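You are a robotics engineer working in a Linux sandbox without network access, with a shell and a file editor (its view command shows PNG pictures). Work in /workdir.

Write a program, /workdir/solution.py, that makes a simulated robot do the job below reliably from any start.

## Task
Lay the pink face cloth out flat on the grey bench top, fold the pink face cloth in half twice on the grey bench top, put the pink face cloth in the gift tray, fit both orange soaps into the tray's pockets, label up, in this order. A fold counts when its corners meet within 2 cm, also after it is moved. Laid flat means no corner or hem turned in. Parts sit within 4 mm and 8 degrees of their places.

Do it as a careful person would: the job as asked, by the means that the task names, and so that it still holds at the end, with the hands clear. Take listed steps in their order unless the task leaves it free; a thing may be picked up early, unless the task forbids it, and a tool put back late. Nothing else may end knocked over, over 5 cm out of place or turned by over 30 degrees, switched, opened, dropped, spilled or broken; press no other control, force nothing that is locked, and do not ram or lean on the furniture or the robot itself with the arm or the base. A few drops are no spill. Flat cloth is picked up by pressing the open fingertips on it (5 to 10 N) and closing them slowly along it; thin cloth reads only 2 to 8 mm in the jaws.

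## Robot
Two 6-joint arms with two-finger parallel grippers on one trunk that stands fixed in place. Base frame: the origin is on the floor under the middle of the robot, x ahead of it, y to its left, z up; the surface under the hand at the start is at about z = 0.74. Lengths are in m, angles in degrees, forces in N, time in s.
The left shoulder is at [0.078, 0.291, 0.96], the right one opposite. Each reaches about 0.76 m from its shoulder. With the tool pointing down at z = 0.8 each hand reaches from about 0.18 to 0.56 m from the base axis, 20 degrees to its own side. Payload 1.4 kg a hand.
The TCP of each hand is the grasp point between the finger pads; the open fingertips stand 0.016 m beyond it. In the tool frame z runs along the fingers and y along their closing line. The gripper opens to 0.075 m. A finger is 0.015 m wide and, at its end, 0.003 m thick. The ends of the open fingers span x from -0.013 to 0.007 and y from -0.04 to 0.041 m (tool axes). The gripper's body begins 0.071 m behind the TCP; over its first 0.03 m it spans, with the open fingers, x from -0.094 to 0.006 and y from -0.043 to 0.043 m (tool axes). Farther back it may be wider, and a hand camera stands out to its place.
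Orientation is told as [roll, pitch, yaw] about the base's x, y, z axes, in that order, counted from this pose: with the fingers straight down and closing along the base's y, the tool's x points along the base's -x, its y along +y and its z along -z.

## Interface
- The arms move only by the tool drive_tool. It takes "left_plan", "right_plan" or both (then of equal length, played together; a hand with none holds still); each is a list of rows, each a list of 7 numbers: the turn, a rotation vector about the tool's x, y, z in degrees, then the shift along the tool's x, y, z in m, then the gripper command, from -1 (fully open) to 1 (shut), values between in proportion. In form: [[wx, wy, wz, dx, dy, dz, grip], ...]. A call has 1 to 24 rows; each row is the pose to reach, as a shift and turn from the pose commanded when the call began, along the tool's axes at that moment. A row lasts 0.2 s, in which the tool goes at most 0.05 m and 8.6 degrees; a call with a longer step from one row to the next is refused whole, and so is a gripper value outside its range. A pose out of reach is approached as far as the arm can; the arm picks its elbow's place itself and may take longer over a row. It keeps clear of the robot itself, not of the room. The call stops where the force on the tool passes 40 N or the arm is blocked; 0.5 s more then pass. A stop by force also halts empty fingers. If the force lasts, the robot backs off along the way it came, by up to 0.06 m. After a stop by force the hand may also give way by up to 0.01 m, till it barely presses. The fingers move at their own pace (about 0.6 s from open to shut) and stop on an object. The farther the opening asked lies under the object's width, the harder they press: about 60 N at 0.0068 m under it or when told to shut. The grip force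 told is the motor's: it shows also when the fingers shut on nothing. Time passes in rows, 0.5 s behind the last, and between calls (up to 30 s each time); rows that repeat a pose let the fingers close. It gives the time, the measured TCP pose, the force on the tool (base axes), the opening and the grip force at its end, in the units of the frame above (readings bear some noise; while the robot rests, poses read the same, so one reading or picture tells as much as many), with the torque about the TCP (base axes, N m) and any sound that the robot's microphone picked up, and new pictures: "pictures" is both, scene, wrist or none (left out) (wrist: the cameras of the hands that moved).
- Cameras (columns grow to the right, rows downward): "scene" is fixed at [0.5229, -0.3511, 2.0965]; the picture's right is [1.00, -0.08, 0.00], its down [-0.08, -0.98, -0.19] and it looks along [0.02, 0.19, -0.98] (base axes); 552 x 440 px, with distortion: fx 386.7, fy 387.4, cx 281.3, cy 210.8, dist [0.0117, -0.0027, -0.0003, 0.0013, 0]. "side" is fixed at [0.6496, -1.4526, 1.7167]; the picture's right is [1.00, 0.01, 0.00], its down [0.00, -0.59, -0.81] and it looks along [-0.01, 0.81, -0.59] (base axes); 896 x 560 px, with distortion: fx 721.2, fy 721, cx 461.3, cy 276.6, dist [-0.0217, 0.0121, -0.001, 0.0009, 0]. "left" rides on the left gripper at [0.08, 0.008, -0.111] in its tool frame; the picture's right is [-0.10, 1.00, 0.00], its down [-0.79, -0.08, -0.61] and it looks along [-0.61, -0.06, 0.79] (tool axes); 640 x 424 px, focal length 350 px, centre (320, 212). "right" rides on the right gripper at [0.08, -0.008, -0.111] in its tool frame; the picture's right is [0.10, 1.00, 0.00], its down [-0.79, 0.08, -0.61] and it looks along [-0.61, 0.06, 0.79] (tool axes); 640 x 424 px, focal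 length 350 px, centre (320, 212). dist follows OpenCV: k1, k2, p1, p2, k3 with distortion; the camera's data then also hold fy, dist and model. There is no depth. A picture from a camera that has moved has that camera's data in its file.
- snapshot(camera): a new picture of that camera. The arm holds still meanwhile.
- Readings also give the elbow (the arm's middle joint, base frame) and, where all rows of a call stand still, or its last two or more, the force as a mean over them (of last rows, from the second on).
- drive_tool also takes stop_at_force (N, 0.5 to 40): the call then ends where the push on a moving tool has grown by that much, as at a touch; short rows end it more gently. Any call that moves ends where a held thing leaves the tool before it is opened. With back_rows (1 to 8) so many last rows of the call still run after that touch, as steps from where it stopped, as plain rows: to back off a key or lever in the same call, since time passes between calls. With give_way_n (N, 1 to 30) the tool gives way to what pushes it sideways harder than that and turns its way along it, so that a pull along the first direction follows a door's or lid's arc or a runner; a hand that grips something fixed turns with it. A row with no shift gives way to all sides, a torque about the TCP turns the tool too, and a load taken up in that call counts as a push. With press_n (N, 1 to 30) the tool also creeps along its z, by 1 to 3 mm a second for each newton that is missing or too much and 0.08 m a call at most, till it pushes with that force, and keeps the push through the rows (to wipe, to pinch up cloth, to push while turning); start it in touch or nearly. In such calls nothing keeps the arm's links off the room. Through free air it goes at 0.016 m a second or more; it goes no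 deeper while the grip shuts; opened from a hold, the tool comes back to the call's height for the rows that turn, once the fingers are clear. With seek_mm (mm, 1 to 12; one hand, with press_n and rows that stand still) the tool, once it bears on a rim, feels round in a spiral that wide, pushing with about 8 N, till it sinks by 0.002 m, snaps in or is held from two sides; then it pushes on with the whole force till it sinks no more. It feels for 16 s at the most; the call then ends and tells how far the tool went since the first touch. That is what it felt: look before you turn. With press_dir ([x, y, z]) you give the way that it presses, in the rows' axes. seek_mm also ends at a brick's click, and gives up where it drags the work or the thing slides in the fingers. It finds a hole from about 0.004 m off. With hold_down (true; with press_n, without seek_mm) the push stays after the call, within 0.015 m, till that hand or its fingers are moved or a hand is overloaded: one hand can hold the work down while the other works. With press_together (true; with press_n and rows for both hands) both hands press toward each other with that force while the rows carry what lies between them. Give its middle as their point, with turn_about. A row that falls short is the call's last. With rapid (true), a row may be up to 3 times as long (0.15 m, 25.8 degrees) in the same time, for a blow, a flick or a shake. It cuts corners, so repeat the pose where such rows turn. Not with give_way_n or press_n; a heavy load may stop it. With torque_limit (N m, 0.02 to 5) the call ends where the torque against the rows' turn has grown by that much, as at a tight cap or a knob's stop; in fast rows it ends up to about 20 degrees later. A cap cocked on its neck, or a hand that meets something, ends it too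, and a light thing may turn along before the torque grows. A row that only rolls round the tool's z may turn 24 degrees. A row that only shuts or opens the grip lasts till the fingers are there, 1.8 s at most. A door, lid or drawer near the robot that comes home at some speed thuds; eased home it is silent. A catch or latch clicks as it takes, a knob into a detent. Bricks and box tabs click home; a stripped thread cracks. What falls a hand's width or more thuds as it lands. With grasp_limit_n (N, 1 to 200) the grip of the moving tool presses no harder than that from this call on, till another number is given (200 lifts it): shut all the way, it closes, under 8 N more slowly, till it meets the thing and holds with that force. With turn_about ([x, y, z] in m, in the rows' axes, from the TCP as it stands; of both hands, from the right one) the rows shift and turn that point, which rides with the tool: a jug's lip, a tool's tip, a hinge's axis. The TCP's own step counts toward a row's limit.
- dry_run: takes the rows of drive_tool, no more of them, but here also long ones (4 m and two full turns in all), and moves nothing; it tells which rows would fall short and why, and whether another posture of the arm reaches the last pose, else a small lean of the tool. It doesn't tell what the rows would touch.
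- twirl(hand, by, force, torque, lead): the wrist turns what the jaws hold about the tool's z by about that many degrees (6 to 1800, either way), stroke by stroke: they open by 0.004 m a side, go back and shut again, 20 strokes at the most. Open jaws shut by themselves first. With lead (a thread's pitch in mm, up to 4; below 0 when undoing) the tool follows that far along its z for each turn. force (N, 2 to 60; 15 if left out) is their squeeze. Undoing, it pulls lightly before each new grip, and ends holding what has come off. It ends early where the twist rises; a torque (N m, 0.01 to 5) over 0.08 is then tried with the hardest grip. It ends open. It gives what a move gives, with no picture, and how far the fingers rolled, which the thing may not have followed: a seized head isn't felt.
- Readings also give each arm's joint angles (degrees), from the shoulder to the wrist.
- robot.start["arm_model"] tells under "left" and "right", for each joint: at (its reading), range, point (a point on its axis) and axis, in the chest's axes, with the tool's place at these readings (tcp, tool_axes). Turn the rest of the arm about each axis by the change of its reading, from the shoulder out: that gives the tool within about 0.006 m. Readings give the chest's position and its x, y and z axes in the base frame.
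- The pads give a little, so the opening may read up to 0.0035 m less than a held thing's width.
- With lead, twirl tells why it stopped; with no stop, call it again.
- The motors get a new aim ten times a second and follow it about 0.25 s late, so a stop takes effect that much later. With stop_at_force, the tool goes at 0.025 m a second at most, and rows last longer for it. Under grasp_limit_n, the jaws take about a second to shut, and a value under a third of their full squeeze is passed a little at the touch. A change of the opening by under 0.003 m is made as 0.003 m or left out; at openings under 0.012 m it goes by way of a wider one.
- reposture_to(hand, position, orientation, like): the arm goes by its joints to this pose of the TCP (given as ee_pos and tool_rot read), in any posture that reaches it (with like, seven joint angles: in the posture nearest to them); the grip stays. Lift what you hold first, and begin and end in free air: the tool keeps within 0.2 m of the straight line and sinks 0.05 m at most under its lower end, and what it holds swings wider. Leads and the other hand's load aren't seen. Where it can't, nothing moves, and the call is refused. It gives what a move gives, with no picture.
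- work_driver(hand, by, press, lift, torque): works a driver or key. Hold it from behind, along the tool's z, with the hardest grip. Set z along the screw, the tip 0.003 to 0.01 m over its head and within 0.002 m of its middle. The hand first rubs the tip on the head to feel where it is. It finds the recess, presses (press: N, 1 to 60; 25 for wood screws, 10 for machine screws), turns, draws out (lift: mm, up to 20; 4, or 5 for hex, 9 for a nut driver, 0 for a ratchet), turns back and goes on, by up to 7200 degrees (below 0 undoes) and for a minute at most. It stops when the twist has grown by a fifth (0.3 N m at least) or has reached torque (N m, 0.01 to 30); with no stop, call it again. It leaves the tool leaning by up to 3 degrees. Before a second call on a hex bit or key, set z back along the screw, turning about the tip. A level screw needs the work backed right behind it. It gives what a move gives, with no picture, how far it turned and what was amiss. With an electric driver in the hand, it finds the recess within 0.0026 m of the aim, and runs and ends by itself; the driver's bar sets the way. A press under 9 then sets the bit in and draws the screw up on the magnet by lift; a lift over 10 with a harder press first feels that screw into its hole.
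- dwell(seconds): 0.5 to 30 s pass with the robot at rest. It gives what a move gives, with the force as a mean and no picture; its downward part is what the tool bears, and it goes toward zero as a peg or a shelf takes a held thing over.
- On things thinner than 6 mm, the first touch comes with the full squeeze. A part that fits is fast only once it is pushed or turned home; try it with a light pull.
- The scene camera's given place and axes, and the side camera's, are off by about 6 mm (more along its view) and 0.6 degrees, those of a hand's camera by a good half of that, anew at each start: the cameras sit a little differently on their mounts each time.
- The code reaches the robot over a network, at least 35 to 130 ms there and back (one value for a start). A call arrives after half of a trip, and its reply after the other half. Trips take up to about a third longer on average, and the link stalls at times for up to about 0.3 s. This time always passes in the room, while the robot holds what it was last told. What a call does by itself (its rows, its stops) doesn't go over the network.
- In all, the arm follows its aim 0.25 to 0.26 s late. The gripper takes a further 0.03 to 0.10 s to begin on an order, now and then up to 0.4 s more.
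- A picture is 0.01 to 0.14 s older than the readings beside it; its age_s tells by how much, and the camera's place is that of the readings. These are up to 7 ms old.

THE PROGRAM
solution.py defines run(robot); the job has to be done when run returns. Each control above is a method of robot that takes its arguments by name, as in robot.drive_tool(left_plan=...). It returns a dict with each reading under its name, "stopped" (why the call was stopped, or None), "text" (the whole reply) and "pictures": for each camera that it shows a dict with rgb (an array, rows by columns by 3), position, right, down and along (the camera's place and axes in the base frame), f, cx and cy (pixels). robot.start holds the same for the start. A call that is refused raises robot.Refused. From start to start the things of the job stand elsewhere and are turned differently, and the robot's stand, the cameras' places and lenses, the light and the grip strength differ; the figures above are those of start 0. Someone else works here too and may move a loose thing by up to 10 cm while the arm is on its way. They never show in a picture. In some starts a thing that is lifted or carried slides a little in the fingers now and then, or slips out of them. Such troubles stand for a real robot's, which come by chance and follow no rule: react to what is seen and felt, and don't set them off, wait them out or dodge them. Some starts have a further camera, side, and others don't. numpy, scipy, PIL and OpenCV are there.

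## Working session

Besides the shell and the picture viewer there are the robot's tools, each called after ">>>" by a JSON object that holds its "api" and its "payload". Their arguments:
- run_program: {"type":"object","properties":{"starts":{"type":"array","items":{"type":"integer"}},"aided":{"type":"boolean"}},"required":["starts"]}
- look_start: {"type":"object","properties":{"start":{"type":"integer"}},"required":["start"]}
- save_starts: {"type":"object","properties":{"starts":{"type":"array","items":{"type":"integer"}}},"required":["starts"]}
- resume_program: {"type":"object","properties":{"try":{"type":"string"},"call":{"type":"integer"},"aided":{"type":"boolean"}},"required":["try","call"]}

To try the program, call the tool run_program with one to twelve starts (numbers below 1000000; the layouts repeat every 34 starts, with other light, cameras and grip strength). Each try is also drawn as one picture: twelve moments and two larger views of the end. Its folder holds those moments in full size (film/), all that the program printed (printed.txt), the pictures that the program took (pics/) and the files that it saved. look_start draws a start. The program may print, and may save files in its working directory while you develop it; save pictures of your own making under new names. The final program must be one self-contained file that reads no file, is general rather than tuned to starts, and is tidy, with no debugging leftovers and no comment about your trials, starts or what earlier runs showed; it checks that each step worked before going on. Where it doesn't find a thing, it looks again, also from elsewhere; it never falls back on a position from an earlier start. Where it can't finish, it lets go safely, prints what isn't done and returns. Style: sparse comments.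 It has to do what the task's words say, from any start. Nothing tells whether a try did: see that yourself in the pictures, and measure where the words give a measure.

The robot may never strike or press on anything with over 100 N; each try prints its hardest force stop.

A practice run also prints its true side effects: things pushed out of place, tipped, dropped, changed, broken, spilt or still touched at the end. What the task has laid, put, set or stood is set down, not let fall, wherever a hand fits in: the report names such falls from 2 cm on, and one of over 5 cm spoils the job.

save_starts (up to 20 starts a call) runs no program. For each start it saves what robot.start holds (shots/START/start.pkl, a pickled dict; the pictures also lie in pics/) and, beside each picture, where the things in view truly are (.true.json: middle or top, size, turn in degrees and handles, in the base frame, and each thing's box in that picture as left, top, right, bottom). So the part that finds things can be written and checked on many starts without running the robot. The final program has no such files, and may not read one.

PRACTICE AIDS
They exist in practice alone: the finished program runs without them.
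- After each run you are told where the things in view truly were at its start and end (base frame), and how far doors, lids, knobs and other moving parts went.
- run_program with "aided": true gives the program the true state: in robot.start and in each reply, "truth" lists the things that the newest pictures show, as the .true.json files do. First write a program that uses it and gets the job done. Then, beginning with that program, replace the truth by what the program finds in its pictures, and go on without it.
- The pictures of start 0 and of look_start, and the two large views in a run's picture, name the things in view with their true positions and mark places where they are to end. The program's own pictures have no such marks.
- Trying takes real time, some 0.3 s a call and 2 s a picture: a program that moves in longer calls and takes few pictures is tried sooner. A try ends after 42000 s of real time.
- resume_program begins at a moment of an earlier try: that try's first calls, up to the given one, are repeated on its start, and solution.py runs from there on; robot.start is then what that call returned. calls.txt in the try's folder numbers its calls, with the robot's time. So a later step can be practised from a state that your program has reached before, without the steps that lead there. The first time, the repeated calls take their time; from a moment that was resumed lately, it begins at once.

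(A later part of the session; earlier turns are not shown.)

```bash
cd /workdir && for s in 241 243 244 247 251 252 253 254 255 257 258 259; do echo == $s; grep -a "^JOG\|EDGES\|PATH\|EXC\|NOTE\|stopped\|VARIANT" runs/093_start$s/log.txt | cut -c1-175; done
```

```text
== 241
VARIANT 0
NOTE doubled
NOTE doubled
NOTE thin 0.0047
== 243
VARIANT 2
NOTE again
JOG stowed ABCD [[-62, -64], [-71, -65], [-67, -67], [-50, -72]] z [8, 8, 17, 30] max 22.0 mid [4, -15] top 47 open 0.26 tray [0.557, -0.186] -109.0
EDGES far [75.7 47. ] near [-69.3 -82.8]
JOG behind ABCD [[-62, -64], [-71, -65], [-67, -67], [-50, -72]] z [8, 8, 17, 30] max 22.0 mid [4, -15] top 47 open 0.26 tray [0.557, -0.186] -109.0
JOG pushed ABCD [[-72, -59], [-81, -62], [-80, -62], [-65, -67]] z [8, 8, 17, 29] max 17.2 mid [-7, -14] top 46 open 0.24 tray [0.556, -0.186] -109.0
PATH (-1, 0) [ 82. -20.] [ 37. -20.] yaw 90 pitch 24
JOG left ABCD [[-72, -59], [-81, -62], [-80, -62], [-65, -67]] z [8, 8, 16, 28] max 17.2 mid [-6, -14] top 42 open 0.25 tray [0.556, -0.186] -109.0
JOG behind ABCD [[-72, -59], [-81, -62], [-80, -62], [-65, -67]] z [8, 8, 16, 28] max 17.2 mid [-6, -14] top 42 open 0.25 tray [0.556, -0.186] -109.0
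JOG pushed ABCD [[-72, -59], [-83, -62], [-80, -63], [-64, -69]] z [8, 8, 15, 26] max 20.0 mid [-6, -18] top 49 open 0.23 tray [0.556, -0.186] -109.0
PATH (0, -1) [-32.  82.] [-32.  31.] yaw 90 pitch 4
JOG left ABCD [[-72, -59], [-83, -65], [-80, -66], [-65, -69]] z [8, 8, 15, 26] max 18.9 mid [-7, -16] top 48 open 0.25 tray [0.556, -0.186] -109.0
JOG done0.128 ABCD [[-72, -59], [-83, -65], [-80, -66], [-65, -69]] z [8, 8, 15, 26] max 18.9 mid [-7, -16] top 48 open 0.25 tray [0.556, -0.186] -109.0
EDGES far [58.  41.7] near [-78.9 -82.1]
JOG behind ABCD [[-72, -59], [-83, -65], [-80, -66], [-65, -69]] z [8, 8, 15, 26] max 18.9 mid [-7, -16] top 48 open 0.25 tray [0.556, -0.186] -109.0
JOG pushed ABCD [[-76, -60], [-86, -66], [-86, -67], [-71, -70]] z [8, 8, 16, 28] max 15.8 mid [-17, -14] top 52 open 0.23 tray [0.556, -0.186] -109.0
PATH (-1, 0) [ 82. -20.] [ 25. -20.] yaw 90 pitch 24
JOG left ABCD [[-76, -60], [-86, -66], [-86, -67], [-72, -69]] z [8, 8, 15, 27] max 14.4 mid [-16, -14] top 52 open 0.23 tray [0.556, -0.186] -109.0
JOG behind ABCD [[-76, -60], [-86, -66], [-86, -67], [-72, -69]] z [8, 8, 15, 27] max 14.4 mid [-16, -14] top 52 open 0.23 tray [0.556, -0.186] -109.0
JOG pushed ABCD [[-77, -59], [-90, -68], [-88, -69], [-74, -74]] z [8, 8, 14, 24] max 17.0 mid [-17, -23] top 53 open 0.21 tray [0.557, -0.186] -109.0
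PATH (0, -1) [-32.  82.] [-32.  19.] yaw 90 pitch 4
JOG left ABCD [[-77, -60], [-89, -69], [-89, -71], [-75, -75]] z [8, 8, 14, 24] max 16.3 mid [-17, -19] top 48 open 0.23 tray [0.557, -0.186] -109.0
JOG done0.116 ABCD [[-77, -60], [-89, -69], [-89, -71], [-75, -75]] z [8, 8, 14, 24] max 16.3 mid [-17, -19] top 48 open 0.23 tray [0.557, -0.186] -109.0
EDGES far [42.  35.9] near [-86.6 -89.2]
== 244
VARIANT 1
NOTE level right 11.8 11.8
NOTE thin corner
NOTE again
JOG stowed ABCD [[-59, -75], [-72, -75], [-71, -76], [-56, -75]] z [8, 8, 14, 29] max 15.3 mid [-4, -10] top 47 open 0.26 tray [0.489, -0.25] -167.0
EDGES far [66.7 51.3] near [-78.8 -76.3]
JOG behind ABCD [[-59, -75], [-72, -75], [-71, -76], [-56, -75]] z [8, 8, 14, 29] max 15.3 mid [-4, -10] top 47 open 0.26 tray [0.489, -0.25] -167.0
JOG pushed ABCD [[-61, -75], [-74, -75], [-74, -77], [-61, -76]] z [9, 8, 14, 29] max 13.6 mid [-13, -10] top 43 open 0.24 tray [0.489, -0.25] -167.0
PATH (-1, 0) [ 83. -20.] [ 48. -20.] yaw 0 pitch 8
JOG left ABCD [[-61, -75], [-74, -75], [-74, -77], [-61, -76]] z [9, 8, 14, 29] max 13.6 mid [-11, -11] top 42 open 0.25 tray [0.489, -0.25] -167.0
JOG behind ABCD [[-61, -75], [-74, -75], [-74, -77], [-61, -76]] z [9, 8, 14, 29] max 13.6 mid [-11, -11] top 40 open 0.25 tray [0.489, -0.25] -167.0
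JOG pushed ABCD [[-62, -76], [-75, -79], [-75, -82], [-61, -83]] z [9, 8, 14, 27] max 15.0 mid [-11, -20] top 53 open 0.22 tray [0.489, -0.25] -167.0
PATH (0, -1) [-32.  83.] [-32.  42.] yaw 0 pitch 8
JOG left ABCD [[-62, -76], [-75, -79], [-74, -82], [-61, -83]] z [9, 8, 14, 27] max 14.2 mid [-11, -16] top 48 open 0.24 tray [0.489, -0.25] -167.0
JOG done0.128 ABCD [[-62, -76], [-75, -79], [-74, -82], [-61, -83]] z [9, 8, 14, 27] max 14.2 mid [-11, -16] top 48 open 0.24 tray [0.489, -0.25] -167.0
EDGES far [59.  38.1] near [-85.2 -81.1]
JOG behind ABCD [[-62, -76], [-75, -79], [-74, -82], [-61, -83]] z [9, 8, 14, 27] max 14.2 mid [-11, -16] top 48 open 0.24 tray [0.489, -0.25] -167.0
JOG pushed ABCD [[-66, -76], [-76, -80], [-80, -83], [-65, -87]] z [9, 8, 16, 29] max 15.6 mid [-23, -14] top 47 open 0.22 tray [0.489, -0.25] -167.0
PATH (-1, 0) [ 83. -20.] [ 36. -20.] yaw 0 pitch 8
JOG left ABCD [[-66, -76], [-76, -80], [-80, -83], [-65, -87]] z [9, 8, 17, 29] max 15.6 mid [-20, -15] top 42 open 0.24 tray [0.489, -0.25] -167.0
JOG behind ABCD [[-66, -76], [-76, -80], [-80, -83], [-65, -87]] z [9, 8, 17, 29] max 15.6 mid [-20, -15] top 42 open 0.24 tray [0.489, -0.25] -167.0
JOG pushed ABCD [[-66, -79], [-83, -88], [-84, -92], [-69, -95]] z [8, 8, 13, 25] max 21.3 mid [-18, -31] top 53 open 0.21 tray [0.489, -0.25] -167.0
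PATH (0, -1) [-32.  83.] [-32.  30.] yaw 0 pitch 8
JOG left ABCD [[-66, -79], [-83, -88], [-84, -92], [-69, -95]] z [8, 8, 13, 25] max 21.3 mid [-18, -27] top 46 open 0.24 tray [0.489, -0.25] -167.0
JOG done0.116 ABCD [[-66, -79], [-83, -88], [-84, -92], [-69, -95]] z [8, 8, 13, 25] max 21.3 mid [-18, -27] top 46 open 0.24 tray [0.489, -0.25] -167.0
EDGES far [47.4 29.9] near [-93.5 -94.6]
== 247
VARIANT 1
NOTE again
JOG stowed ABCD [[-57, -81], [-47, -94], [-63, -96], [-50, -82]] z [9, 24, 39, 44] max 19.2 mid [-4, -24] top 51 open 0.26 tray [0.553, -0.059] -146.0
EDGES far [68.  39.4] near [-77.7 -93.4]
JOG behind ABCD [[-57, -81], [-47, -94], [-63, -96], [-50, -82]] z [9, 24, 39, 44] max 19.2 mid [-4, -24] top 51 open 0.26 tray [0.553, -0.059] -146.0
JOG pushed ABCD [[-58, -81], [-48, -94], [-65, -97], [-52, -82]] z [9, 23, 37, 42] max 20.2 mid [-13, -23] top 52 open 0.22 tray [0.553, -0.059] -146.0
PATH (-1, 0) [ 83. -20.] [ 42. -20.] yaw -180 pitch 34
JOG left ABCD [[-58, -81], [-48, -94], [-65, -96], [-52, -82]] z [9, 23, 37, 42] max 19.2 mid [-8, -23] top 47 open 0.24 tray [0.553, -0.059] -146.0
  | EXC ne 1728, in finish
== 251
VARIANT 0
JOG stowed ABCD [[-47, -72], [-58, -80], [-65, -72], [-60, -72]] z [8, 17, 15, 41] max 18.2 mid [-5, -10] top 46 open 0.26 tray [0.522, -0.146] -79.0
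EDGES far [66.5 58.2] near [-71.  -75.6]
JOG behind ABCD [[-47, -72], [-58, -80], [-65, -72], [-60, -72]] z [8, 17, 15, 41] max 18.2 mid [-5, -10] top 46 open 0.26 tray [0.522, -0.146] -79.0
JOG pushed ABCD [[-48, -72], [-66, -86], [-71, -77], [-73, -83]] z [7, 8, 8, 31] max 27.5 mid [-15, -25] top 43 open 0.23 tray [0.522, -0.146] -79.0
PATH (-1, -1) [62. 62.] [27. 21.] yaw 0 pitch 8
JOG left ABCD [[-48, -72], [-66, -86], [-71, -77], [-72, -82]] z [7, 8, 8, 32] max 26.1 mid [-13, -22] top 43 open 0.24 tray [0.522, -0.146] -79.0
JOG done0.128 ABCD [[-48, -72], [-66, -86], [-71, -77], [-72, -82]] z [7, 8, 8, 32] max 26.1 mid [-13, -22] top 43 open 0.24 tray [0.522, -0.146] -79.0
EDGES far [57.2 43.7] near [-78.8 -87. ]
JOG behind ABCD [[-48, -72], [-66, -86], [-71, -77], [-72, -82]] z [7, 8, 8, 32] max 26.1 mid [-13, -22] top 43 open 0.24 tray [0.522, -0.146] -79.0
JOG pushed ABCD [[-48, -72], [-66, -86], [-71, -77], [-82, -90]] z [8, 8, 8, 29] max 38.4 mid [-25, -33] top 46 open 0.22 tray [0.522, -0.146] -79.0
PATH (-1, -1) [62. 62.] [15.  9.] yaw 0 pitch 8
JOG left ABCD [[-48, -72], [-66, -86], [-71, -77], [-81, -89]] z [8, 8, 8, 29] max 37.0 mid [-22, -29] top 44 open 0.24 tray [0.522, -0.146] -79.0
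JOG done0.116 ABCD [[-48, -72], [-66, -86], [-71, -77], [-81, -89]] z [8, 8, 8, 29] max 37.0 mid [-22, -29] top 44 open 0.24 tray [0.522, -0.146] -79.0
EDGES far [45.2 35. ] near [-89.7 -90. ]
== 252
VARIANT 2
JOG stowed ABCD [[-64, -69], [-76, -67], [-77, -67], [-66, -70]] z [8, 9, 17, 27] max 13.6 mid [1, -16] top 46 open 0.27 tray [0.6, -0.412] 135.0
EDGES far [74.3 48.2] near [-72.4 -83.4]
JOG behind ABCD [[-64, -69], [-76, -67], [-77, -67], [-66, -70]] z [8, 9, 17, 27] max 13.6 mid [1, -16] top 46 open 0.27 tray [0.6, -0.412] 135.0
JOG pushed ABCD [[-64, -69], [-76, -66], [-78, -67], [-66, -69]] z [8, 8, 16, 27] max 14.2 mid [-2, -16] top 45 open 0.25 tray [0.6, -0.412] 135.0
PATH (-1, 0) [ 82. -20.] [ 37. -20.] yaw 90 pitch 40
JOG left ABCD [[-64, -69], [-76, -66], [-78, -67], [-66, -69]] z [8, 8, 16, 27] max 14.2 mid [-1, -16] top 46 open 0.26 tray [0.6, -0.412] 135.0
JOG behind ABCD [[-64, -69], [-76, -66], [-78, -67], [-66, -69]] z [8, 8, 16, 27] max 14.2 mid [-1, -16] top 46 open 0.26 tray [0.6, -0.412] 135.0
JOG pushed ABCD [[-64, -69], [-77, -67], [-78, -67], [-66, -69]] z [8, 10, 18, 27] max 14.2 mid [-1, -19] top 66 open 0.24 tray [0.6, -0.412] 135.0
PATH (0, -1) [-32.  82.] [-32.  31.] yaw 90 pitch 24
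JOG left ABCD [[-64, -69], [-77, -67], [-78, -68], [-66, -69]] z [8, 9, 17, 27] max 13.5 mid [-1, -17] top 57 open 0.26 tray [0.6, -0.412] 135.0
JOG done0.128 ABCD [[-64, -69], [-77, -67], [-78, -68], [-66, -69]] z [8, 9, 17, 27] max 13.5 mid [-1, -17] top 57 open 0.26 tray [0.6, -0.412] 135.0
EDGES far [71.4 46. ] near [-74.  -83.4]
JOG behind ABCD [[-64, -69], [-77, -67], [-78, -68], [-66, -69]] z [8, 9, 17, 27] max 13.5 mid [-1, -17] top 57 open 0.26 tray [0.6, -0.412] 135.0
JOG pushed ABCD [[-68, -72], [-81, -71], [-83, -73], [-73, -74]] z [8, 8, 15, 26] max 14.9 mid [-14, -17] top 48 open 0.23 tray [0.6, -0.412] 135.0
PATH (-1, 0) [ 82. -20.] [ 25. -20.] yaw 90 pitch 40
JOG left ABCD [[-68, -72], [-81, -71], [-83, -73], [-71, -74]] z [8, 8, 15, 26] max 14.9 mid [-12, -16] top 45 open 0.25 tray [0.6, -0.412] 135.0
JOG behind ABCD [[-68, -72], [-81, -71], [-83, -73], [-71, -74]] z [8, 8, 15, 26] max 14.9 mid [-12, -16] top 45 open 0.25 tray [0.6, -0.412] 135.0
JOG pushed ABCD [[-68, -72], [-81, -73], [-83, -74], [-71, -76]] z [8, 9, 16, 26] max 15.0 mid [-12, -23] top 63 open 0.22 tray [0.6, -0.412] 135.0
PATH (0, -1) [-32.  82.] [-32.  19.] yaw 90 pitch 24
JOG left ABCD [[-67, -73], [-81, -74], [-82, -75], [-71, -77]] z [8, 9, 16, 26] max 15.0 mid [-11, -18] top 47 open 0.25 tray [0.599, -0.412] 135.0
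JOG done0.116 ABCD [[-67, -73], [-81, -74], [-82, -75], [-71, -77]] z [8, 9, 16, 26] max 15.0 mid [-11, -18] top 46 open 0.25 tray [0.599, -0.412] 135.0
EDGES far [50.9 45.4] near [-84.8 -82.9]
== 253
VARIANT 2
NOTE level left -7.3 -7.2
JOG stowed ABCD [[-58, -89], [-58, -98], [-65, -89], [-48, -84]] z [9, 36, 35, 41] max 17.0 mid [-3, -24] top 46 open 0.26 tray [0.447, -0.169] -108.0
EDGES far [67.2 43.3] near [-68.6 -88.7]
JOG behind ABCD [[-58, -89], [-58, -98], [-65, -89], [-48, -84]] z [9, 36, 35, 41] max 17.0 mid [-3, -24] top 46 open 0.26 tray [0.447, -0.169] -108.0
JOG pushed ABCD [[-60, -89], [-62, -96], [-69, -88], [-53, -82]] z [9, 35, 34, 40] max 17.0 mid [-7, -24] top 44 open 0.24 tray [0.447, -0.169] -108.0
PATH (-1, 0) [ 82. -20.] [ 37. -20.] yaw 90 pitch 0
JOG left ABCD [[-60, -89], [-62, -96], [-68, -87], [-52, -84]] z [9, 35, 34, 40] max 17.1 mid [-5, -24] top 47 open 0.26 tray [0.447, -0.169] -108.0
JOG behind ABCD [[-60, -89], [-62, -96], [-68, -87], [-52, -84]] z [9, 35, 34, 40] max 17.1 mid [-5, -24] top 47 open 0.26 tray [0.447, -0.169] -108.0
JOG pushed ABCD [[-60, -89], [-62, -96], [-68, -87], [-52, -84]] z [9, 35, 34, 40] max 17.1 mid [-5, -24] top 47 open 0.26 tray [0.447, -0.169] -108.0
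PATH (0, -1) [-32.  82.] [-32.  31.] yaw 90 pitch 0
JOG left ABCD [[-60, -89], [-62, -96], [-69, -88], [-52, -84]] z [9, 35, 34, 40] max 18.1 mid [-5, -24] top 47 open 0.26 tray [0.447, -0.169] -108.0
JOG done0.128 ABCD [[-60, -89], [-62, -96], [-69, -88], [-52, -84]] z [9, 35, 34, 40] max 18.1 mid [-5, -24] top 47 open 0.26 tray [0.447, -0.169] -108.0
EDGES far [63.6 44.7] near [-71.  -90.7]
JOG behind ABCD [[-60, -89], [-62, -96], [-69, -88], [-52, -84]] z [9, 35, 34, 40] max 18.1 mid [-5, -24] top 47 open 0.26 tray [0.447, -0.169] -108.0
JOG pushed ABCD [[-60, -89], [-63, -95], [-69, -88], [-52, -84]] z [9, 35, 34, 39] max 18.1 mid [-12, -24] top 53 open 0.22 tray [0.447, -0.169] -108.0
PATH (-1, 0) [ 82. -20.] [ 25. -20.] yaw 90 pitch 0
JOG left ABCD [[-60, -89], [-63, -95], [-69, -88], [-52, -84]] z [9, 35, 34, 39] max 18.1 mid [-9, -25] top 47 open 0.23 tray [0.447, -0.169] -108.0
JOG behind ABCD [[-60, -89], [-63, -95], [-69, -88], [-52, -84]] z [9, 35, 34, 39] max 18.1 mid [-9, -25] top 47 open 0.23 tray [0.447, -0.169] -108.0
JOG pushed ABCD [[-61, -90], [-62, -96], [-69, -89], [-53, -84]] z [9, 35, 33, 39] max 17.0 mid [-9, -28] top 55 open 0.22 tray [0.447, -0.169] -108.0
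PATH (0, -1) [-32.  82.] [-32.  19.] yaw 90 pitch 0
JOG left ABCD [[-61, -90], [-63, -96], [-69, -89], [-53, -84]] z [9, 35, 33, 39] max 17.0 mid [-9, -26] top 53 open 0.23 tray [0.447, -0.169] -108.0
JOG done0.116 ABCD [[-61, -90], [-63, -96], [-69, -89], [-53, -84]] z [9, 35, 33, 39] max 17.0 mid [-9, -26] top 53 open 0.23 tray [0.447, -0.169] -108.0
EDGES far [50.3 40.4] near [-72.9 -90.1]
== 254
VARIANT 1
JOG stowed ABCD [[-58, -78], [-69, -75], [-71, -69], [-55, -83]] z [8, 8, 15, 26] max 21.2 mid [-1, -16] top 44 open 0.26 tray [0.531, -0.44] -158.0
EDGES far [76.1 50.7] near [-74.4 -84. ]
JOG behind ABCD [[-58, -78], [-69, -75], [-71, -69], [-54, -84]] z [8, 9, 15, 26] max 22.1 mid [-1, -15] top 45 open 0.26 tray [0.531, -0.44] -158.0
JOG pushed ABCD [[-78, -72], [-88, -69], [-91, -63], [-76, -77]] z [8, 8, 15, 26] max 20.2 mid [-21, -12] top 43 open 0.24 tray [0.531, -0.44] -158.0
PATH (-1, 0) [ 79. -20.] [ 41. -20.] yaw -180 pitch 24
JOG left ABCD [[-78, -72], [-88, -69], [-92, -63], [-76, -77]] z [8, 8, 14, 26] max 21.2 mid [-20, -12] top 40 open 0.24 tray [0.531, -0.44] -158.0
JOG behind ABCD [[-78, -72], [-88, -69], [-92, -63], [-76, -77]] z [8, 8, 14, 26] max 21.2 mid [-20, -12] top 40 open 0.25 tray [0.531, -0.44] -158.0
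JOG pushed ABCD [[-78, -73], [-90, -70], [-93, -65], [-78, -78]] z [8, 10, 16, 25] max 19.9 mid [-20, -20] top 60 open 0.22 tray [0.531, -0.44] -158.0
PATH (0, -1) [-32.  83.] [-32.  42.] yaw 0 pitch 8
JOG left ABCD [[-78, -73], [-90, -70], [-93, -65], [-78, -78]] z [8, 9, 14, 25] max 19.9 mid [-20, -15] top 47 open 0.25 tray [0.531, -0.44] -158.0
JOG done0.128 ABCD [[-78, -73], [-90, -70], [-93, -65], [-78, -78]] z [8, 9, 14, 25] max 19.9 mid [-20, -15] top 47 open 0.25 tray [0.531, -0.44] -158.0
EDGES far [49.9 45.9] near [-94.7 -84.2]
JOG behind ABCD [[-78, -73], [-90, -70], [-93, -65], [-78, -78]] z [8, 9, 14, 25] max 19.9 mid [-20, -15] top 47 open 0.25 tray [0.531, -0.44] -158.0
JOG pushed ABCD [[-79, -73], [-91, -70], [-94, -64], [-78, -78]] z [8, 8, 14, 25] max 21.2 mid [-25, -15] top 54 open 0.23 tray [0.531, -0.44] -158.0
PATH (-1, 0) [ 79. -20.] [ 29. -20.] yaw -180 pitch 24
JOG left ABCD [[-79, -74], [-91, -70], [-94, -64], [-78, -78]] z [8, 9, 14, 25] max 21.2 mid [-21, -15] top 44 open 0.25 tray [0.531, -0.44] -158.0
JOG behind ABCD [[-79, -74], [-91, -70], [-94, -64], [-78, -78]] z [8, 9, 14, 25] max 21.2 mid [-21, -15] top 44 open 0.25 tray [0.531, -0.44] -158.0
JOG pushed ABCD [[-79, -74], [-91, -71], [-95, -66], [-80, -80]] z [8, 10, 16, 25] max 20.2 mid [-21, -28] top 61 open 0.2 tray [0.531, -0.44] -158.0
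PATH (0, -1) [-32.  83.] [-32.  30.] yaw 0 pitch 8
JOG left ABCD [[-79, -74], [-92, -72], [-95, -66], [-80, -80]] z [8, 9, 16, 25] max 20.2 mid [-22, -19] top 51 open 0.24 tray [0.531, -0.44] -158.0
JOG done0.116 ABCD [[-79, -74], [-92, -72], [-95, -66], [-80, -80]] z [8, 9, 16, 25] max 20.2 mid [-22, -19] top 51 open 0.24 tray [0.531, -0.44] -158.0
EDGES far [49.5 36.8] near [-96.6 -88.3]
== 255
VARIANT 1
NOTE again
JOG stowed ABCD [[-54, -74], [-64, -78], [-67, -74], [-51, -79]] z [8, 8, 19, 30] max 16.8 mid [0, -13] top 45 open 0.26 tray [0.543, -0.349] -177.0
EDGES far [72.  53.9] near [-66.6 -78.8]
JOG behind ABCD [[-54, -74], [-64, -78], [-67, -74], [-50, -79]] z [8, 8, 19, 30] max 17.7 mid [0, -13] top 46 open 0.26 tray [0.543, -0.349] -177.0
JOG pushed ABCD [[-54, -74], [-64, -78], [-68, -74], [-51, -79]] z [8, 8, 19, 29] max 17.7 mid [-5, -13] top 46 open 0.24 tray [0.543, -0.349] -177.0
PATH (-1, 0) [ 78. -20.] [ 41. -20.] yaw -180 pitch 22
JOG left ABCD [[-54, -74], [-64, -78], [-68, -74], [-51, -79]] z [8, 8, 19, 29] max 17.7 mid [-1, -13] top 46 open 0.26 tray [0.543, -0.349] -177.0
JOG behind ABCD [[-54, -74], [-64, -78], [-68, -74], [-51, -79]] z [8, 8, 19, 29] max 17.7 mid [-1, -13] top 45 open 0.26 tray [0.543, -0.349] -177.0
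JOG pushed ABCD [[-54, -75], [-65, -80], [-68, -76], [-51, -81]] z [8, 8, 19, 28] max 17.7 mid [-1, -17] top 55 open 0.24 tray [0.543, -0.349] -177.0
PATH (0, -1) [-32.  83.] [-32.  42.] yaw 0 pitch 8
JOG left ABCD [[-54, -75], [-64, -80], [-68, -76], [-51, -80]] z [8, 8, 18, 28] max 17.5 mid [-2, -14] top 47 open 0.25 tray [0.543, -0.349] -177.0
JOG done0.128 ABCD [[-54, -75], [-64, -80], [-68, -76], [-51, -80]] z [8, 8, 18, 28] max 17.5 mid [-2, -14] top 47 open 0.25 tray [0.543, -0.349] -177.0
EDGES far [70.4 45.8] near [-68.9 -81.5]
JOG behind ABCD [[-54, -75], [-64, -80], [-68, -76], [-51, -80]] z [8, 8, 18, 28] max 17.5 mid [-2, -14] top 47 open 0.25 tray [0.543, -0.349] -177.0
JOG pushed ABCD [[-59, -77], [-71, -79], [-76, -74], [-60, -81]] z [8, 8, 17, 29] max 17.1 mid [-14, -12] top 48 open 0.23 tray [0.543, -0.349] -177.0
PATH (-1, 0) [ 78. -20.] [ 29. -20.] yaw -180 pitch 22
JOG left ABCD [[-59, -77], [-71, -79], [-76, -74], [-59, -81]] z [8, 8, 17, 28] max 18.0 mid [-10, -13] top 43 open 0.26 tray [0.543, -0.349] -177.0
JOG behind ABCD [[-59, -77], [-72, -79], [-76, -74], [-59, -81]] z [8, 8, 17, 28] max 18.0 mid [-10, -13] top 42 open 0.26 tray [0.543, -0.349] -177.0
JOG pushed ABCD [[-59, -78], [-69, -90], [-71, -88], [-53, -94]] z [8, 8, 16, 25] max 18.7 mid [-8, -26] top 51 open 0.22 tray [0.543, -0.349] -177.0
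PATH (0, -1) [-32.  83.] [-32.  30.] yaw 0 pitch 8
JOG left ABCD [[-59, -78], [-69, -90], [-71, -88], [-53, -94]] z [8, 8, 15, 25] max 18.7 mid [-9, -21] top 48 open 0.25 tray [0.543, -0.349] -177.0
JOG done0.116 ABCD [[-59, -78], [-69, -90], [-71, -88], [-53, -94]] z [8, 8, 15, 25] max 18.7 mid [-9, -21] top 48 open 0.25 tray [0.543, -0.349] -177.0
EDGES far [63.1 37.9] near [-78.7 -90.2]
== 257
VARIANT 2
JOG stowed ABCD [[-68, -69], [-75, -66], [-75, -59], [-65, -67]] z [8, 10, 16, 34] max 13.0 mid [0, -16] top 42 open 0.26 tray [0.479, -0.28] 72.0
EDGES far [75.6 51.6] near [-69.3 -79.9]
JOG behind ABCD [[-68, -69], [-75, -66], [-75, -59], [-65, -67]] z [8, 10, 16, 34] max 13.0 mid [0, -16] top 42 open 0.26 tray [0.479, -0.28] 72.0
JOG pushed ABCD [[-70, -70], [-79, -68], [-80, -61], [-72, -67]] z [8, 8, 14, 34] max 13.9 mid [-8, -16] top 43 open 0.23 tray [0.479, -0.28] 72.0
PATH (-1, 0) [ 82. -20.] [ 37. -20.] yaw 90 pitch 0
JOG left ABCD [[-70, -70], [-79, -68], [-79, -60], [-70, -68]] z [8, 8, 14, 33] max 13.4 mid [-5, -15] top 40 open 0.25 tray [0.479, -0.28] 72.0
JOG behind ABCD [[-70, -70], [-79, -68], [-79, -60], [-70, -68]] z [8, 8, 14, 33] max 13.4 mid [-5, -15] top 40 open 0.25 tray [0.479, -0.28] 72.0
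JOG pushed ABCD [[-70, -71], [-80, -69], [-80, -63], [-69, -72]] z [8, 8, 14, 31] max 14.4 mid [-7, -18] top 49 open 0.23 tray [0.48, -0.28] 72.0
PATH (0, -1) [-32.  82.] [-32.  31.] yaw 90 pitch 0
JOG left ABCD [[-70, -71], [-80, -69], [-80, -64], [-69, -72]] z [8, 8, 14, 32] max 13.6 mid [-7, -17] top 39 open 0.25 tray [0.48, -0.28] 72.0
JOG done0.128 ABCD [[-70, -71], [-80, -69], [-80, -64], [-69, -72]] z [8, 8, 14, 32] max 13.6 mid [-7, -17] top 40 open 0.25 tray [0.48, -0.28] 72.0
EDGES far [61.3 49. ] near [-73.6 -81.8]
JOG behind ABCD [[-70, -71], [-80, -69], [-80, -64], [-69, -72]] z [8, 8, 14, 32] max 13.6 mid [-7, -17] top 40 open 0.25 tray [0.48, -0.28] 72.0
JOG pushed ABCD [[-72, -72], [-81, -69], [-90, -63], [-84, -69]] z [8, 8, 15, 39] max 19.8 mid [-20, -17] top 45 open 0.23 tray [0.48, -0.28] 72.0
PATH (-1, 0) [ 82. -20.] [ 25. -20.] yaw 90 pitch 0
JOG left ABCD [[-72, -72], [-81, -69], [-88, -62], [-81, -70]] z [8, 8, 15, 38] max 18.4 mid [-17, -17] top 42 open 0.24 tray [0.48, -0.28] 72.0
JOG behind ABCD [[-72, -72], [-81, -69], [-88, -62], [-81, -70]] z [8, 8, 15, 38] max 18.4 mid [-17, -17] top 42 open 0.24 tray [0.48, -0.28] 72.0
JOG pushed ABCD [[-73, -73], [-82, -72], [-87, -71], [-77, -84]] z [8, 8, 13, 33] max 16.2 mid [-16, -26] top 54 open 0.22 tray [0.48, -0.281] 72.0
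PATH (0, -1) [-32.  82.] [-32.  19.] yaw 90 pitch 0
JOG left ABCD [[-73, -73], [-82, -72], [-88, -73], [-76, -83]] z [8, 8, 14, 34] max 15.3 mid [-17, -22] top 45 open 0.24 tray [0.48, -0.281] 72.0
JOG done0.116 ABCD [[-73, -73], [-82, -72], [-88, -73], [-76, -83]] z [8, 8, 14, 34] max 15.3 mid [-17, -22] top 45 open 0.24 tray [0.48, -0.281] 72.0
EDGES far [48.4 40.1] near [-84.2 -88.4]
== 258
VARIANT 0
NOTE again
JOG stowed ABCD [[-54, -80], [-64, -81], [-65, -80], [-51, -85]] z [8, 10, 17, 27] max 14.9 mid [-6, -12] top 48 open 0.26 tray [0.473, -0.265] -90.0
EDGES far [64.1 56. ] near [-78.  -77.4]
JOG behind ABCD [[-54, -80], [-64, -81], [-65, -80], [-51, -85]] z [8, 10, 17, 27] max 14.9 mid [-6, -12] top 48 open 0.26 tray [0.473, -0.265] -90.0
JOG pushed ABCD [[-55, -81], [-66, -88], [-68, -87], [-55, -94]] z [8, 8, 15, 26] max 14.8 mid [-13, -23] top 48 open 0.22 tray [0.473, -0.265] -90.0
PATH (-1, -1) [62. 62.] [27. 21.] yaw 0 pitch 8
JOG left ABCD [[-55, -81], [-66, -88], [-68, -87], [-55, -93]] z [8, 8, 15, 25] max 14.3 mid [-10, -19] top 45 open 0.26 tray [0.473, -0.265] -90.0
JOG done0.128 ABCD [[-55, -81], [-66, -88], [-68, -87], [-55, -93]] z [8, 8, 15, 25] max 14.3 mid [-10, -19] top 45 open 0.26 tray [0.473, -0.265] -90.0
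EDGES far [59.6 48. ] near [-79.1 -84.1]
JOG behind ABCD [[-55, -81], [-66, -88], [-68, -87], [-55, -93]] z [8, 8, 15, 25] max 14.3 mid [-10, -19] top 45 open 0.26 tray [0.473, -0.265] -90.0
JOG pushed ABCD [[-60, -88], [-71, -94], [-73, -94], [-58, -94]] z [8, 8, 16, 25] max 15.0 mid [-21, -35] top 51 open 0.21 tray [0.473, -0.265] -90.0
PATH (-1, -1) [62. 62.] [15.  9.] yaw 0 pitch 8
JOG left ABCD [[-60, -88], [-71, -94], [-73, -94], [-58, -94]] z [8, 8, 16, 25] max 15.0 mid [-16, -29] top 45 open 0.25 tray [0.473, -0.265] -90.0
JOG done0.116 ABCD [[-60, -88], [-71, -94], [-73, -94], [-58, -94]] z [8, 8, 16, 25] max 15.0 mid [-16, -29] top 45 open 0.25 tray [0.473, -0.265] -90.0
EDGES far [48.8 37.6] near [-85.5 -91. ]
== 259
VARIANT 2
NOTE again
JOG stowed ABCD [[-64, -66], [-74, -68], [-74, -69], [-58, -78]] z [8, 9, 17, 30] max 18.4 mid [-5, -9] top 53 open 0.26 tray [0.505, -0.283] -108.0
EDGES far [69.4 57.3] near [-77.7 -75.2]
JOG behind ABCD [[-64, -66], [-74, -68], [-74, -69], [-58, -78]] z [8, 9, 17, 30] max 18.4 mid [-5, -9] top 53 open 0.26 tray [0.505, -0.283] -108.0
JOG pushed ABCD [[-70, -63], [-80, -65], [-82, -65], [-67, -73]] z [8, 8, 17, 30] max 17.0 mid [-13, -7] top 48 open 0.24 tray [0.505, -0.284] -108.0
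PATH (-1, 0) [ 82. -20.] [ 37. -20.] yaw 90 pitch 6
JOG left ABCD [[-70, -63], [-80, -65], [-82, -65], [-67, -73]] z [8, 8, 17, 29] max 17.0 mid [-12, -7] top 51 open 0.24 tray [0.505, -0.284] -108.0
NOTE no tray {'rough': 0.32, 'tray': [0.58, 0.54, 0.5, 0.59, 0.5, 0.58, 0.51, 0.57, 0.41, 0.59]}
JOG behind ABCD [[-70, -63], [-80, -65], [-82, -65], [-67, -73]] z [8, 8, 17, 29] max 17.0 mid [-12, -7] top 51 open 0.24 tray [0.505, -0.284] -108.0
JOG pushed ABCD [[-71, -63], [-81, -66], [-83, -66], [-69, -73]] z [8, 10, 19, 27] max 15.6 mid [-12, -14] top 61 open 0.22 tray [0.505, -0.284] -108.0
PATH (0, -1) [-32.  82.] [-32.  31.] yaw 90 pitch 0
JOG left ABCD [[-71, -63], [-81, -66], [-82, -67], [-69, -74]] z [8, 9, 17, 27] max 15.6 mid [-13, -9] top 54 open 0.24 tray [0.505, -0.284] -108.0
JOG done0.128 ABCD [[-71, -63], [-81, -66], [-82, -67], [-69, -74]] z [8, 9, 17, 27] max 15.6 mid [-13, -9] top 54 open 0.24 tray [0.505, -0.284] -108.0
EDGES far [50.1 51.1] near [-83.  -75.7]
JOG behind ABCD [[-71, -63], [-81, -66], [-82, -67], [-69, -74]] z [8, 9, 17, 27] max 15.6 mid [-13, -9] top 54 open 0.24 tray [0.505, -0.284] -108.0
JOG pushed ABCD [[-71, -63], [-81, -66], [-83, -67], [-70, -74]] z [8, 9, 17, 27] max 15.6 mid [-16, -9] top 51 open 0.23 tray [0.505, -0.284] -108.0
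PATH (-1, 0) [ 82. -20.] [ 25. -20.] yaw 90 pitch 6
JOG left ABCD [[-71, -63], [-81, -66], [-83, -67], [-70, -74]] z [8, 9, 17, 27] max 15.6 mid [-14, -10] top 52 open 0.24 tray [0.505, -0.284] -108.0
JOG behind ABCD [[-71, -63], [-81, -66], [-83, -67], [-70, -74]] z [8, 9, 17, 27] max 15.6 mid [-14, -10] top 52 open 0.24 tray [0.505, -0.284] -108.0
JOG pushed ABCD [[-71, -63], [-84, -71], [-86, -74], [-71, -85]] z [8, 8, 17, 26] max 22.1 mid [-15, -23] top 60 open 0.22 tray [0.505, -0.284] -108.0
PATH (0, -1) [-32.  82.] [-32.  19.] yaw 90 pitch 0
JOG left ABCD [[-71, -63], [-84, -71], [-86, -74], [-71, -85]] z [8, 8, 16, 26] max 22.1 mid [-15, -18] top 53 open 0.24 tray [0.505, -0.284] -108.0
JOG done0.116 ABCD [[-71, -63], [-84, -71], [-86, -74], [-71, -85]] z [8, 8, 16, 26] max 22.1 mid [-15, -18] top 55 open 0.24 tray [0.505, -0.284] -108.0
EDGES far [51.6 40.3] near [-86.7 -86.3]
```

```bash
cd /workdir && cat runs/093_start241/printed.txt | tail -5; tail -30 runs/093_start241/log.txt | cut -c1-220; grep -a -A8 "EXC" runs/093_start247/log.txt | cut -c1-200
```

```text
  carry   t=217 r p=[0.426 0.001 0.817] e=[ 0.9 -0.2 -4.7] rot=[-18. -14.  78.] F=[-2.  0. -4.] w=0.0464 ff=0.1
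ST prepat1 B-A[-4, -15] C-D[4, -16] z [3, 17, 15, 8] A [406, 109] D [386, 371] top 20 t=218
  carry   t=229 l p=[0.431 0.222 0.788] e=[-5.2  0.6 -3.2] rot=[  -1.  -14. -105.] F=[-1.  1. -4.] w=0.0304 ff=0.0
  carry   t=229 r p=[0.397 0.005 0.792] e=[-1.4 -3.3 -2.9] rot=[  0. -13.  74.] F=[-2. -0. -4.] w=0.0304 ff=0.1
ST patted1 B-A[-3, -14] C-D[9, -15] z [3, 14, 9, 8] A [406, 109] D [383, 371] top 19 t=230
LOOK t=236/377 area=0.52 angles=[100, 108, 103, 95] open=0.52 top=0.759 oc=[[0.462, 0.255, 0.748], [0.418, -0.005, 0.743], [0.412, -0.018, 0.754], [0.467, 0.238, 0.749]]
ST fold1 B-A[-3, -14] C-D[9, -15] z [3, 14, 9, 8] A [406, 109] D [383, 371] top 19 t=236
FOLD2
  sight left [-16. -13.] [1. 0.] 0.99
  sight left [-6.  3.] [-15. -13.] 0.99
  sight left [14. -4.] [-21. -10.] 0.97
  sight left [-3.  1.] [ -7. -14.] 0.97
DRIFT -11.4
  sight left [5. 6.] [-10. -13.] 0.95
  sight left [-4.  3.] [-5. -7.] 0.95
  touch   t=258 l p=[0.419 0.254 0.76 ] e=[ 2.5  0.7 -2.3] rot=[-14.  -1. -12.] F=[-1. -1.  7.] w=0.0534 ff=0.1
  level left -3.7 -3.9
  touch   t=262 l p=[0.418 0.248 0.758] e=[ 2.1 -1.7  4.6] rot=[ -1.  -0. -12.] F=[-0.  0. 10.] w=0.0534 ff=0.0
  sight left [-13.   0.] [-9. -4.] 0.93
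  gauge l in=-0.8 side=2.4 level=6.6
  LEVEL l layers=2 bench=-1.4 step=4.1 trim=-3.1
  pinch   t=265 l p=[0.414 0.236 0.756] e=[0.7 8.9 3.5] rot=[-17.  -0. -12.] F=[-3.  3. 14.] w=0.0062 ff=14.4
  carry   t=266 l p=[0.411 0.227 0.771] e=[-1.9  3.5 -4.8] rot=[-18.  -0. -12.] F=[ 1.  1. -4.] w=0.0059 ff=13.1
  carry   t=268 l p=[0.393 0.136 0.843] e=[-1.8 -1.2 -4.5] rot=[ -1.   0. -13.] F=[-4.  2. -2.] w=0.0047 ff=51.5
NOTE thin 0.0047
  carry   t=270 l p=[0.414 0.226 0.793] e=[-0.2 -3.7  0.5] rot=[ -0.   0. -12.] F=[0. 0. 3.] w=0.0047 ff=52.0
  carry   t=272 l p=[0.415 0.255 0.797] e=[-4.3 -1.6 -5.2] rot=[  0.   1. -12.] F=[ 0. -2. -4.] w=0.0597 ff=0.1
LOOK t=275/432 area=0.52 angles=[100, 103, 103, 95] open=0.52 top=0.757 oc=[[0.46, 0.26, 0.743], [0.42, 0.001, 0.743], [0.414, -0.011, 0.754], [0.47, 0.248, 0.75]]
ST fold2 B-A[-13, 3] C-D[-10, -12] z [3, 14, 10, 3] A [87, -411] D [349, -397] top 17 t=275
END 275.3  tray [0.475, -0.211] -136.0
  | EXC ne 1728, in finish
    outline = self.put_in(self.fold(outline))
  File "solution.py", line 2219, in put_in
    outline=self.attempt(jog,self,k,size); dev_bed(f'done{size[0]}',self); closed_edges(self,outline)
  File "solution.py", line 1211, in attempt
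    step(*details)
    ~~~~^^^^^^^^^^
  File "solution.py", line 2209, in jog
    shove(job,(0,-1),k==2,0.0 if k==2 else 0.062,size,-0.032)
```

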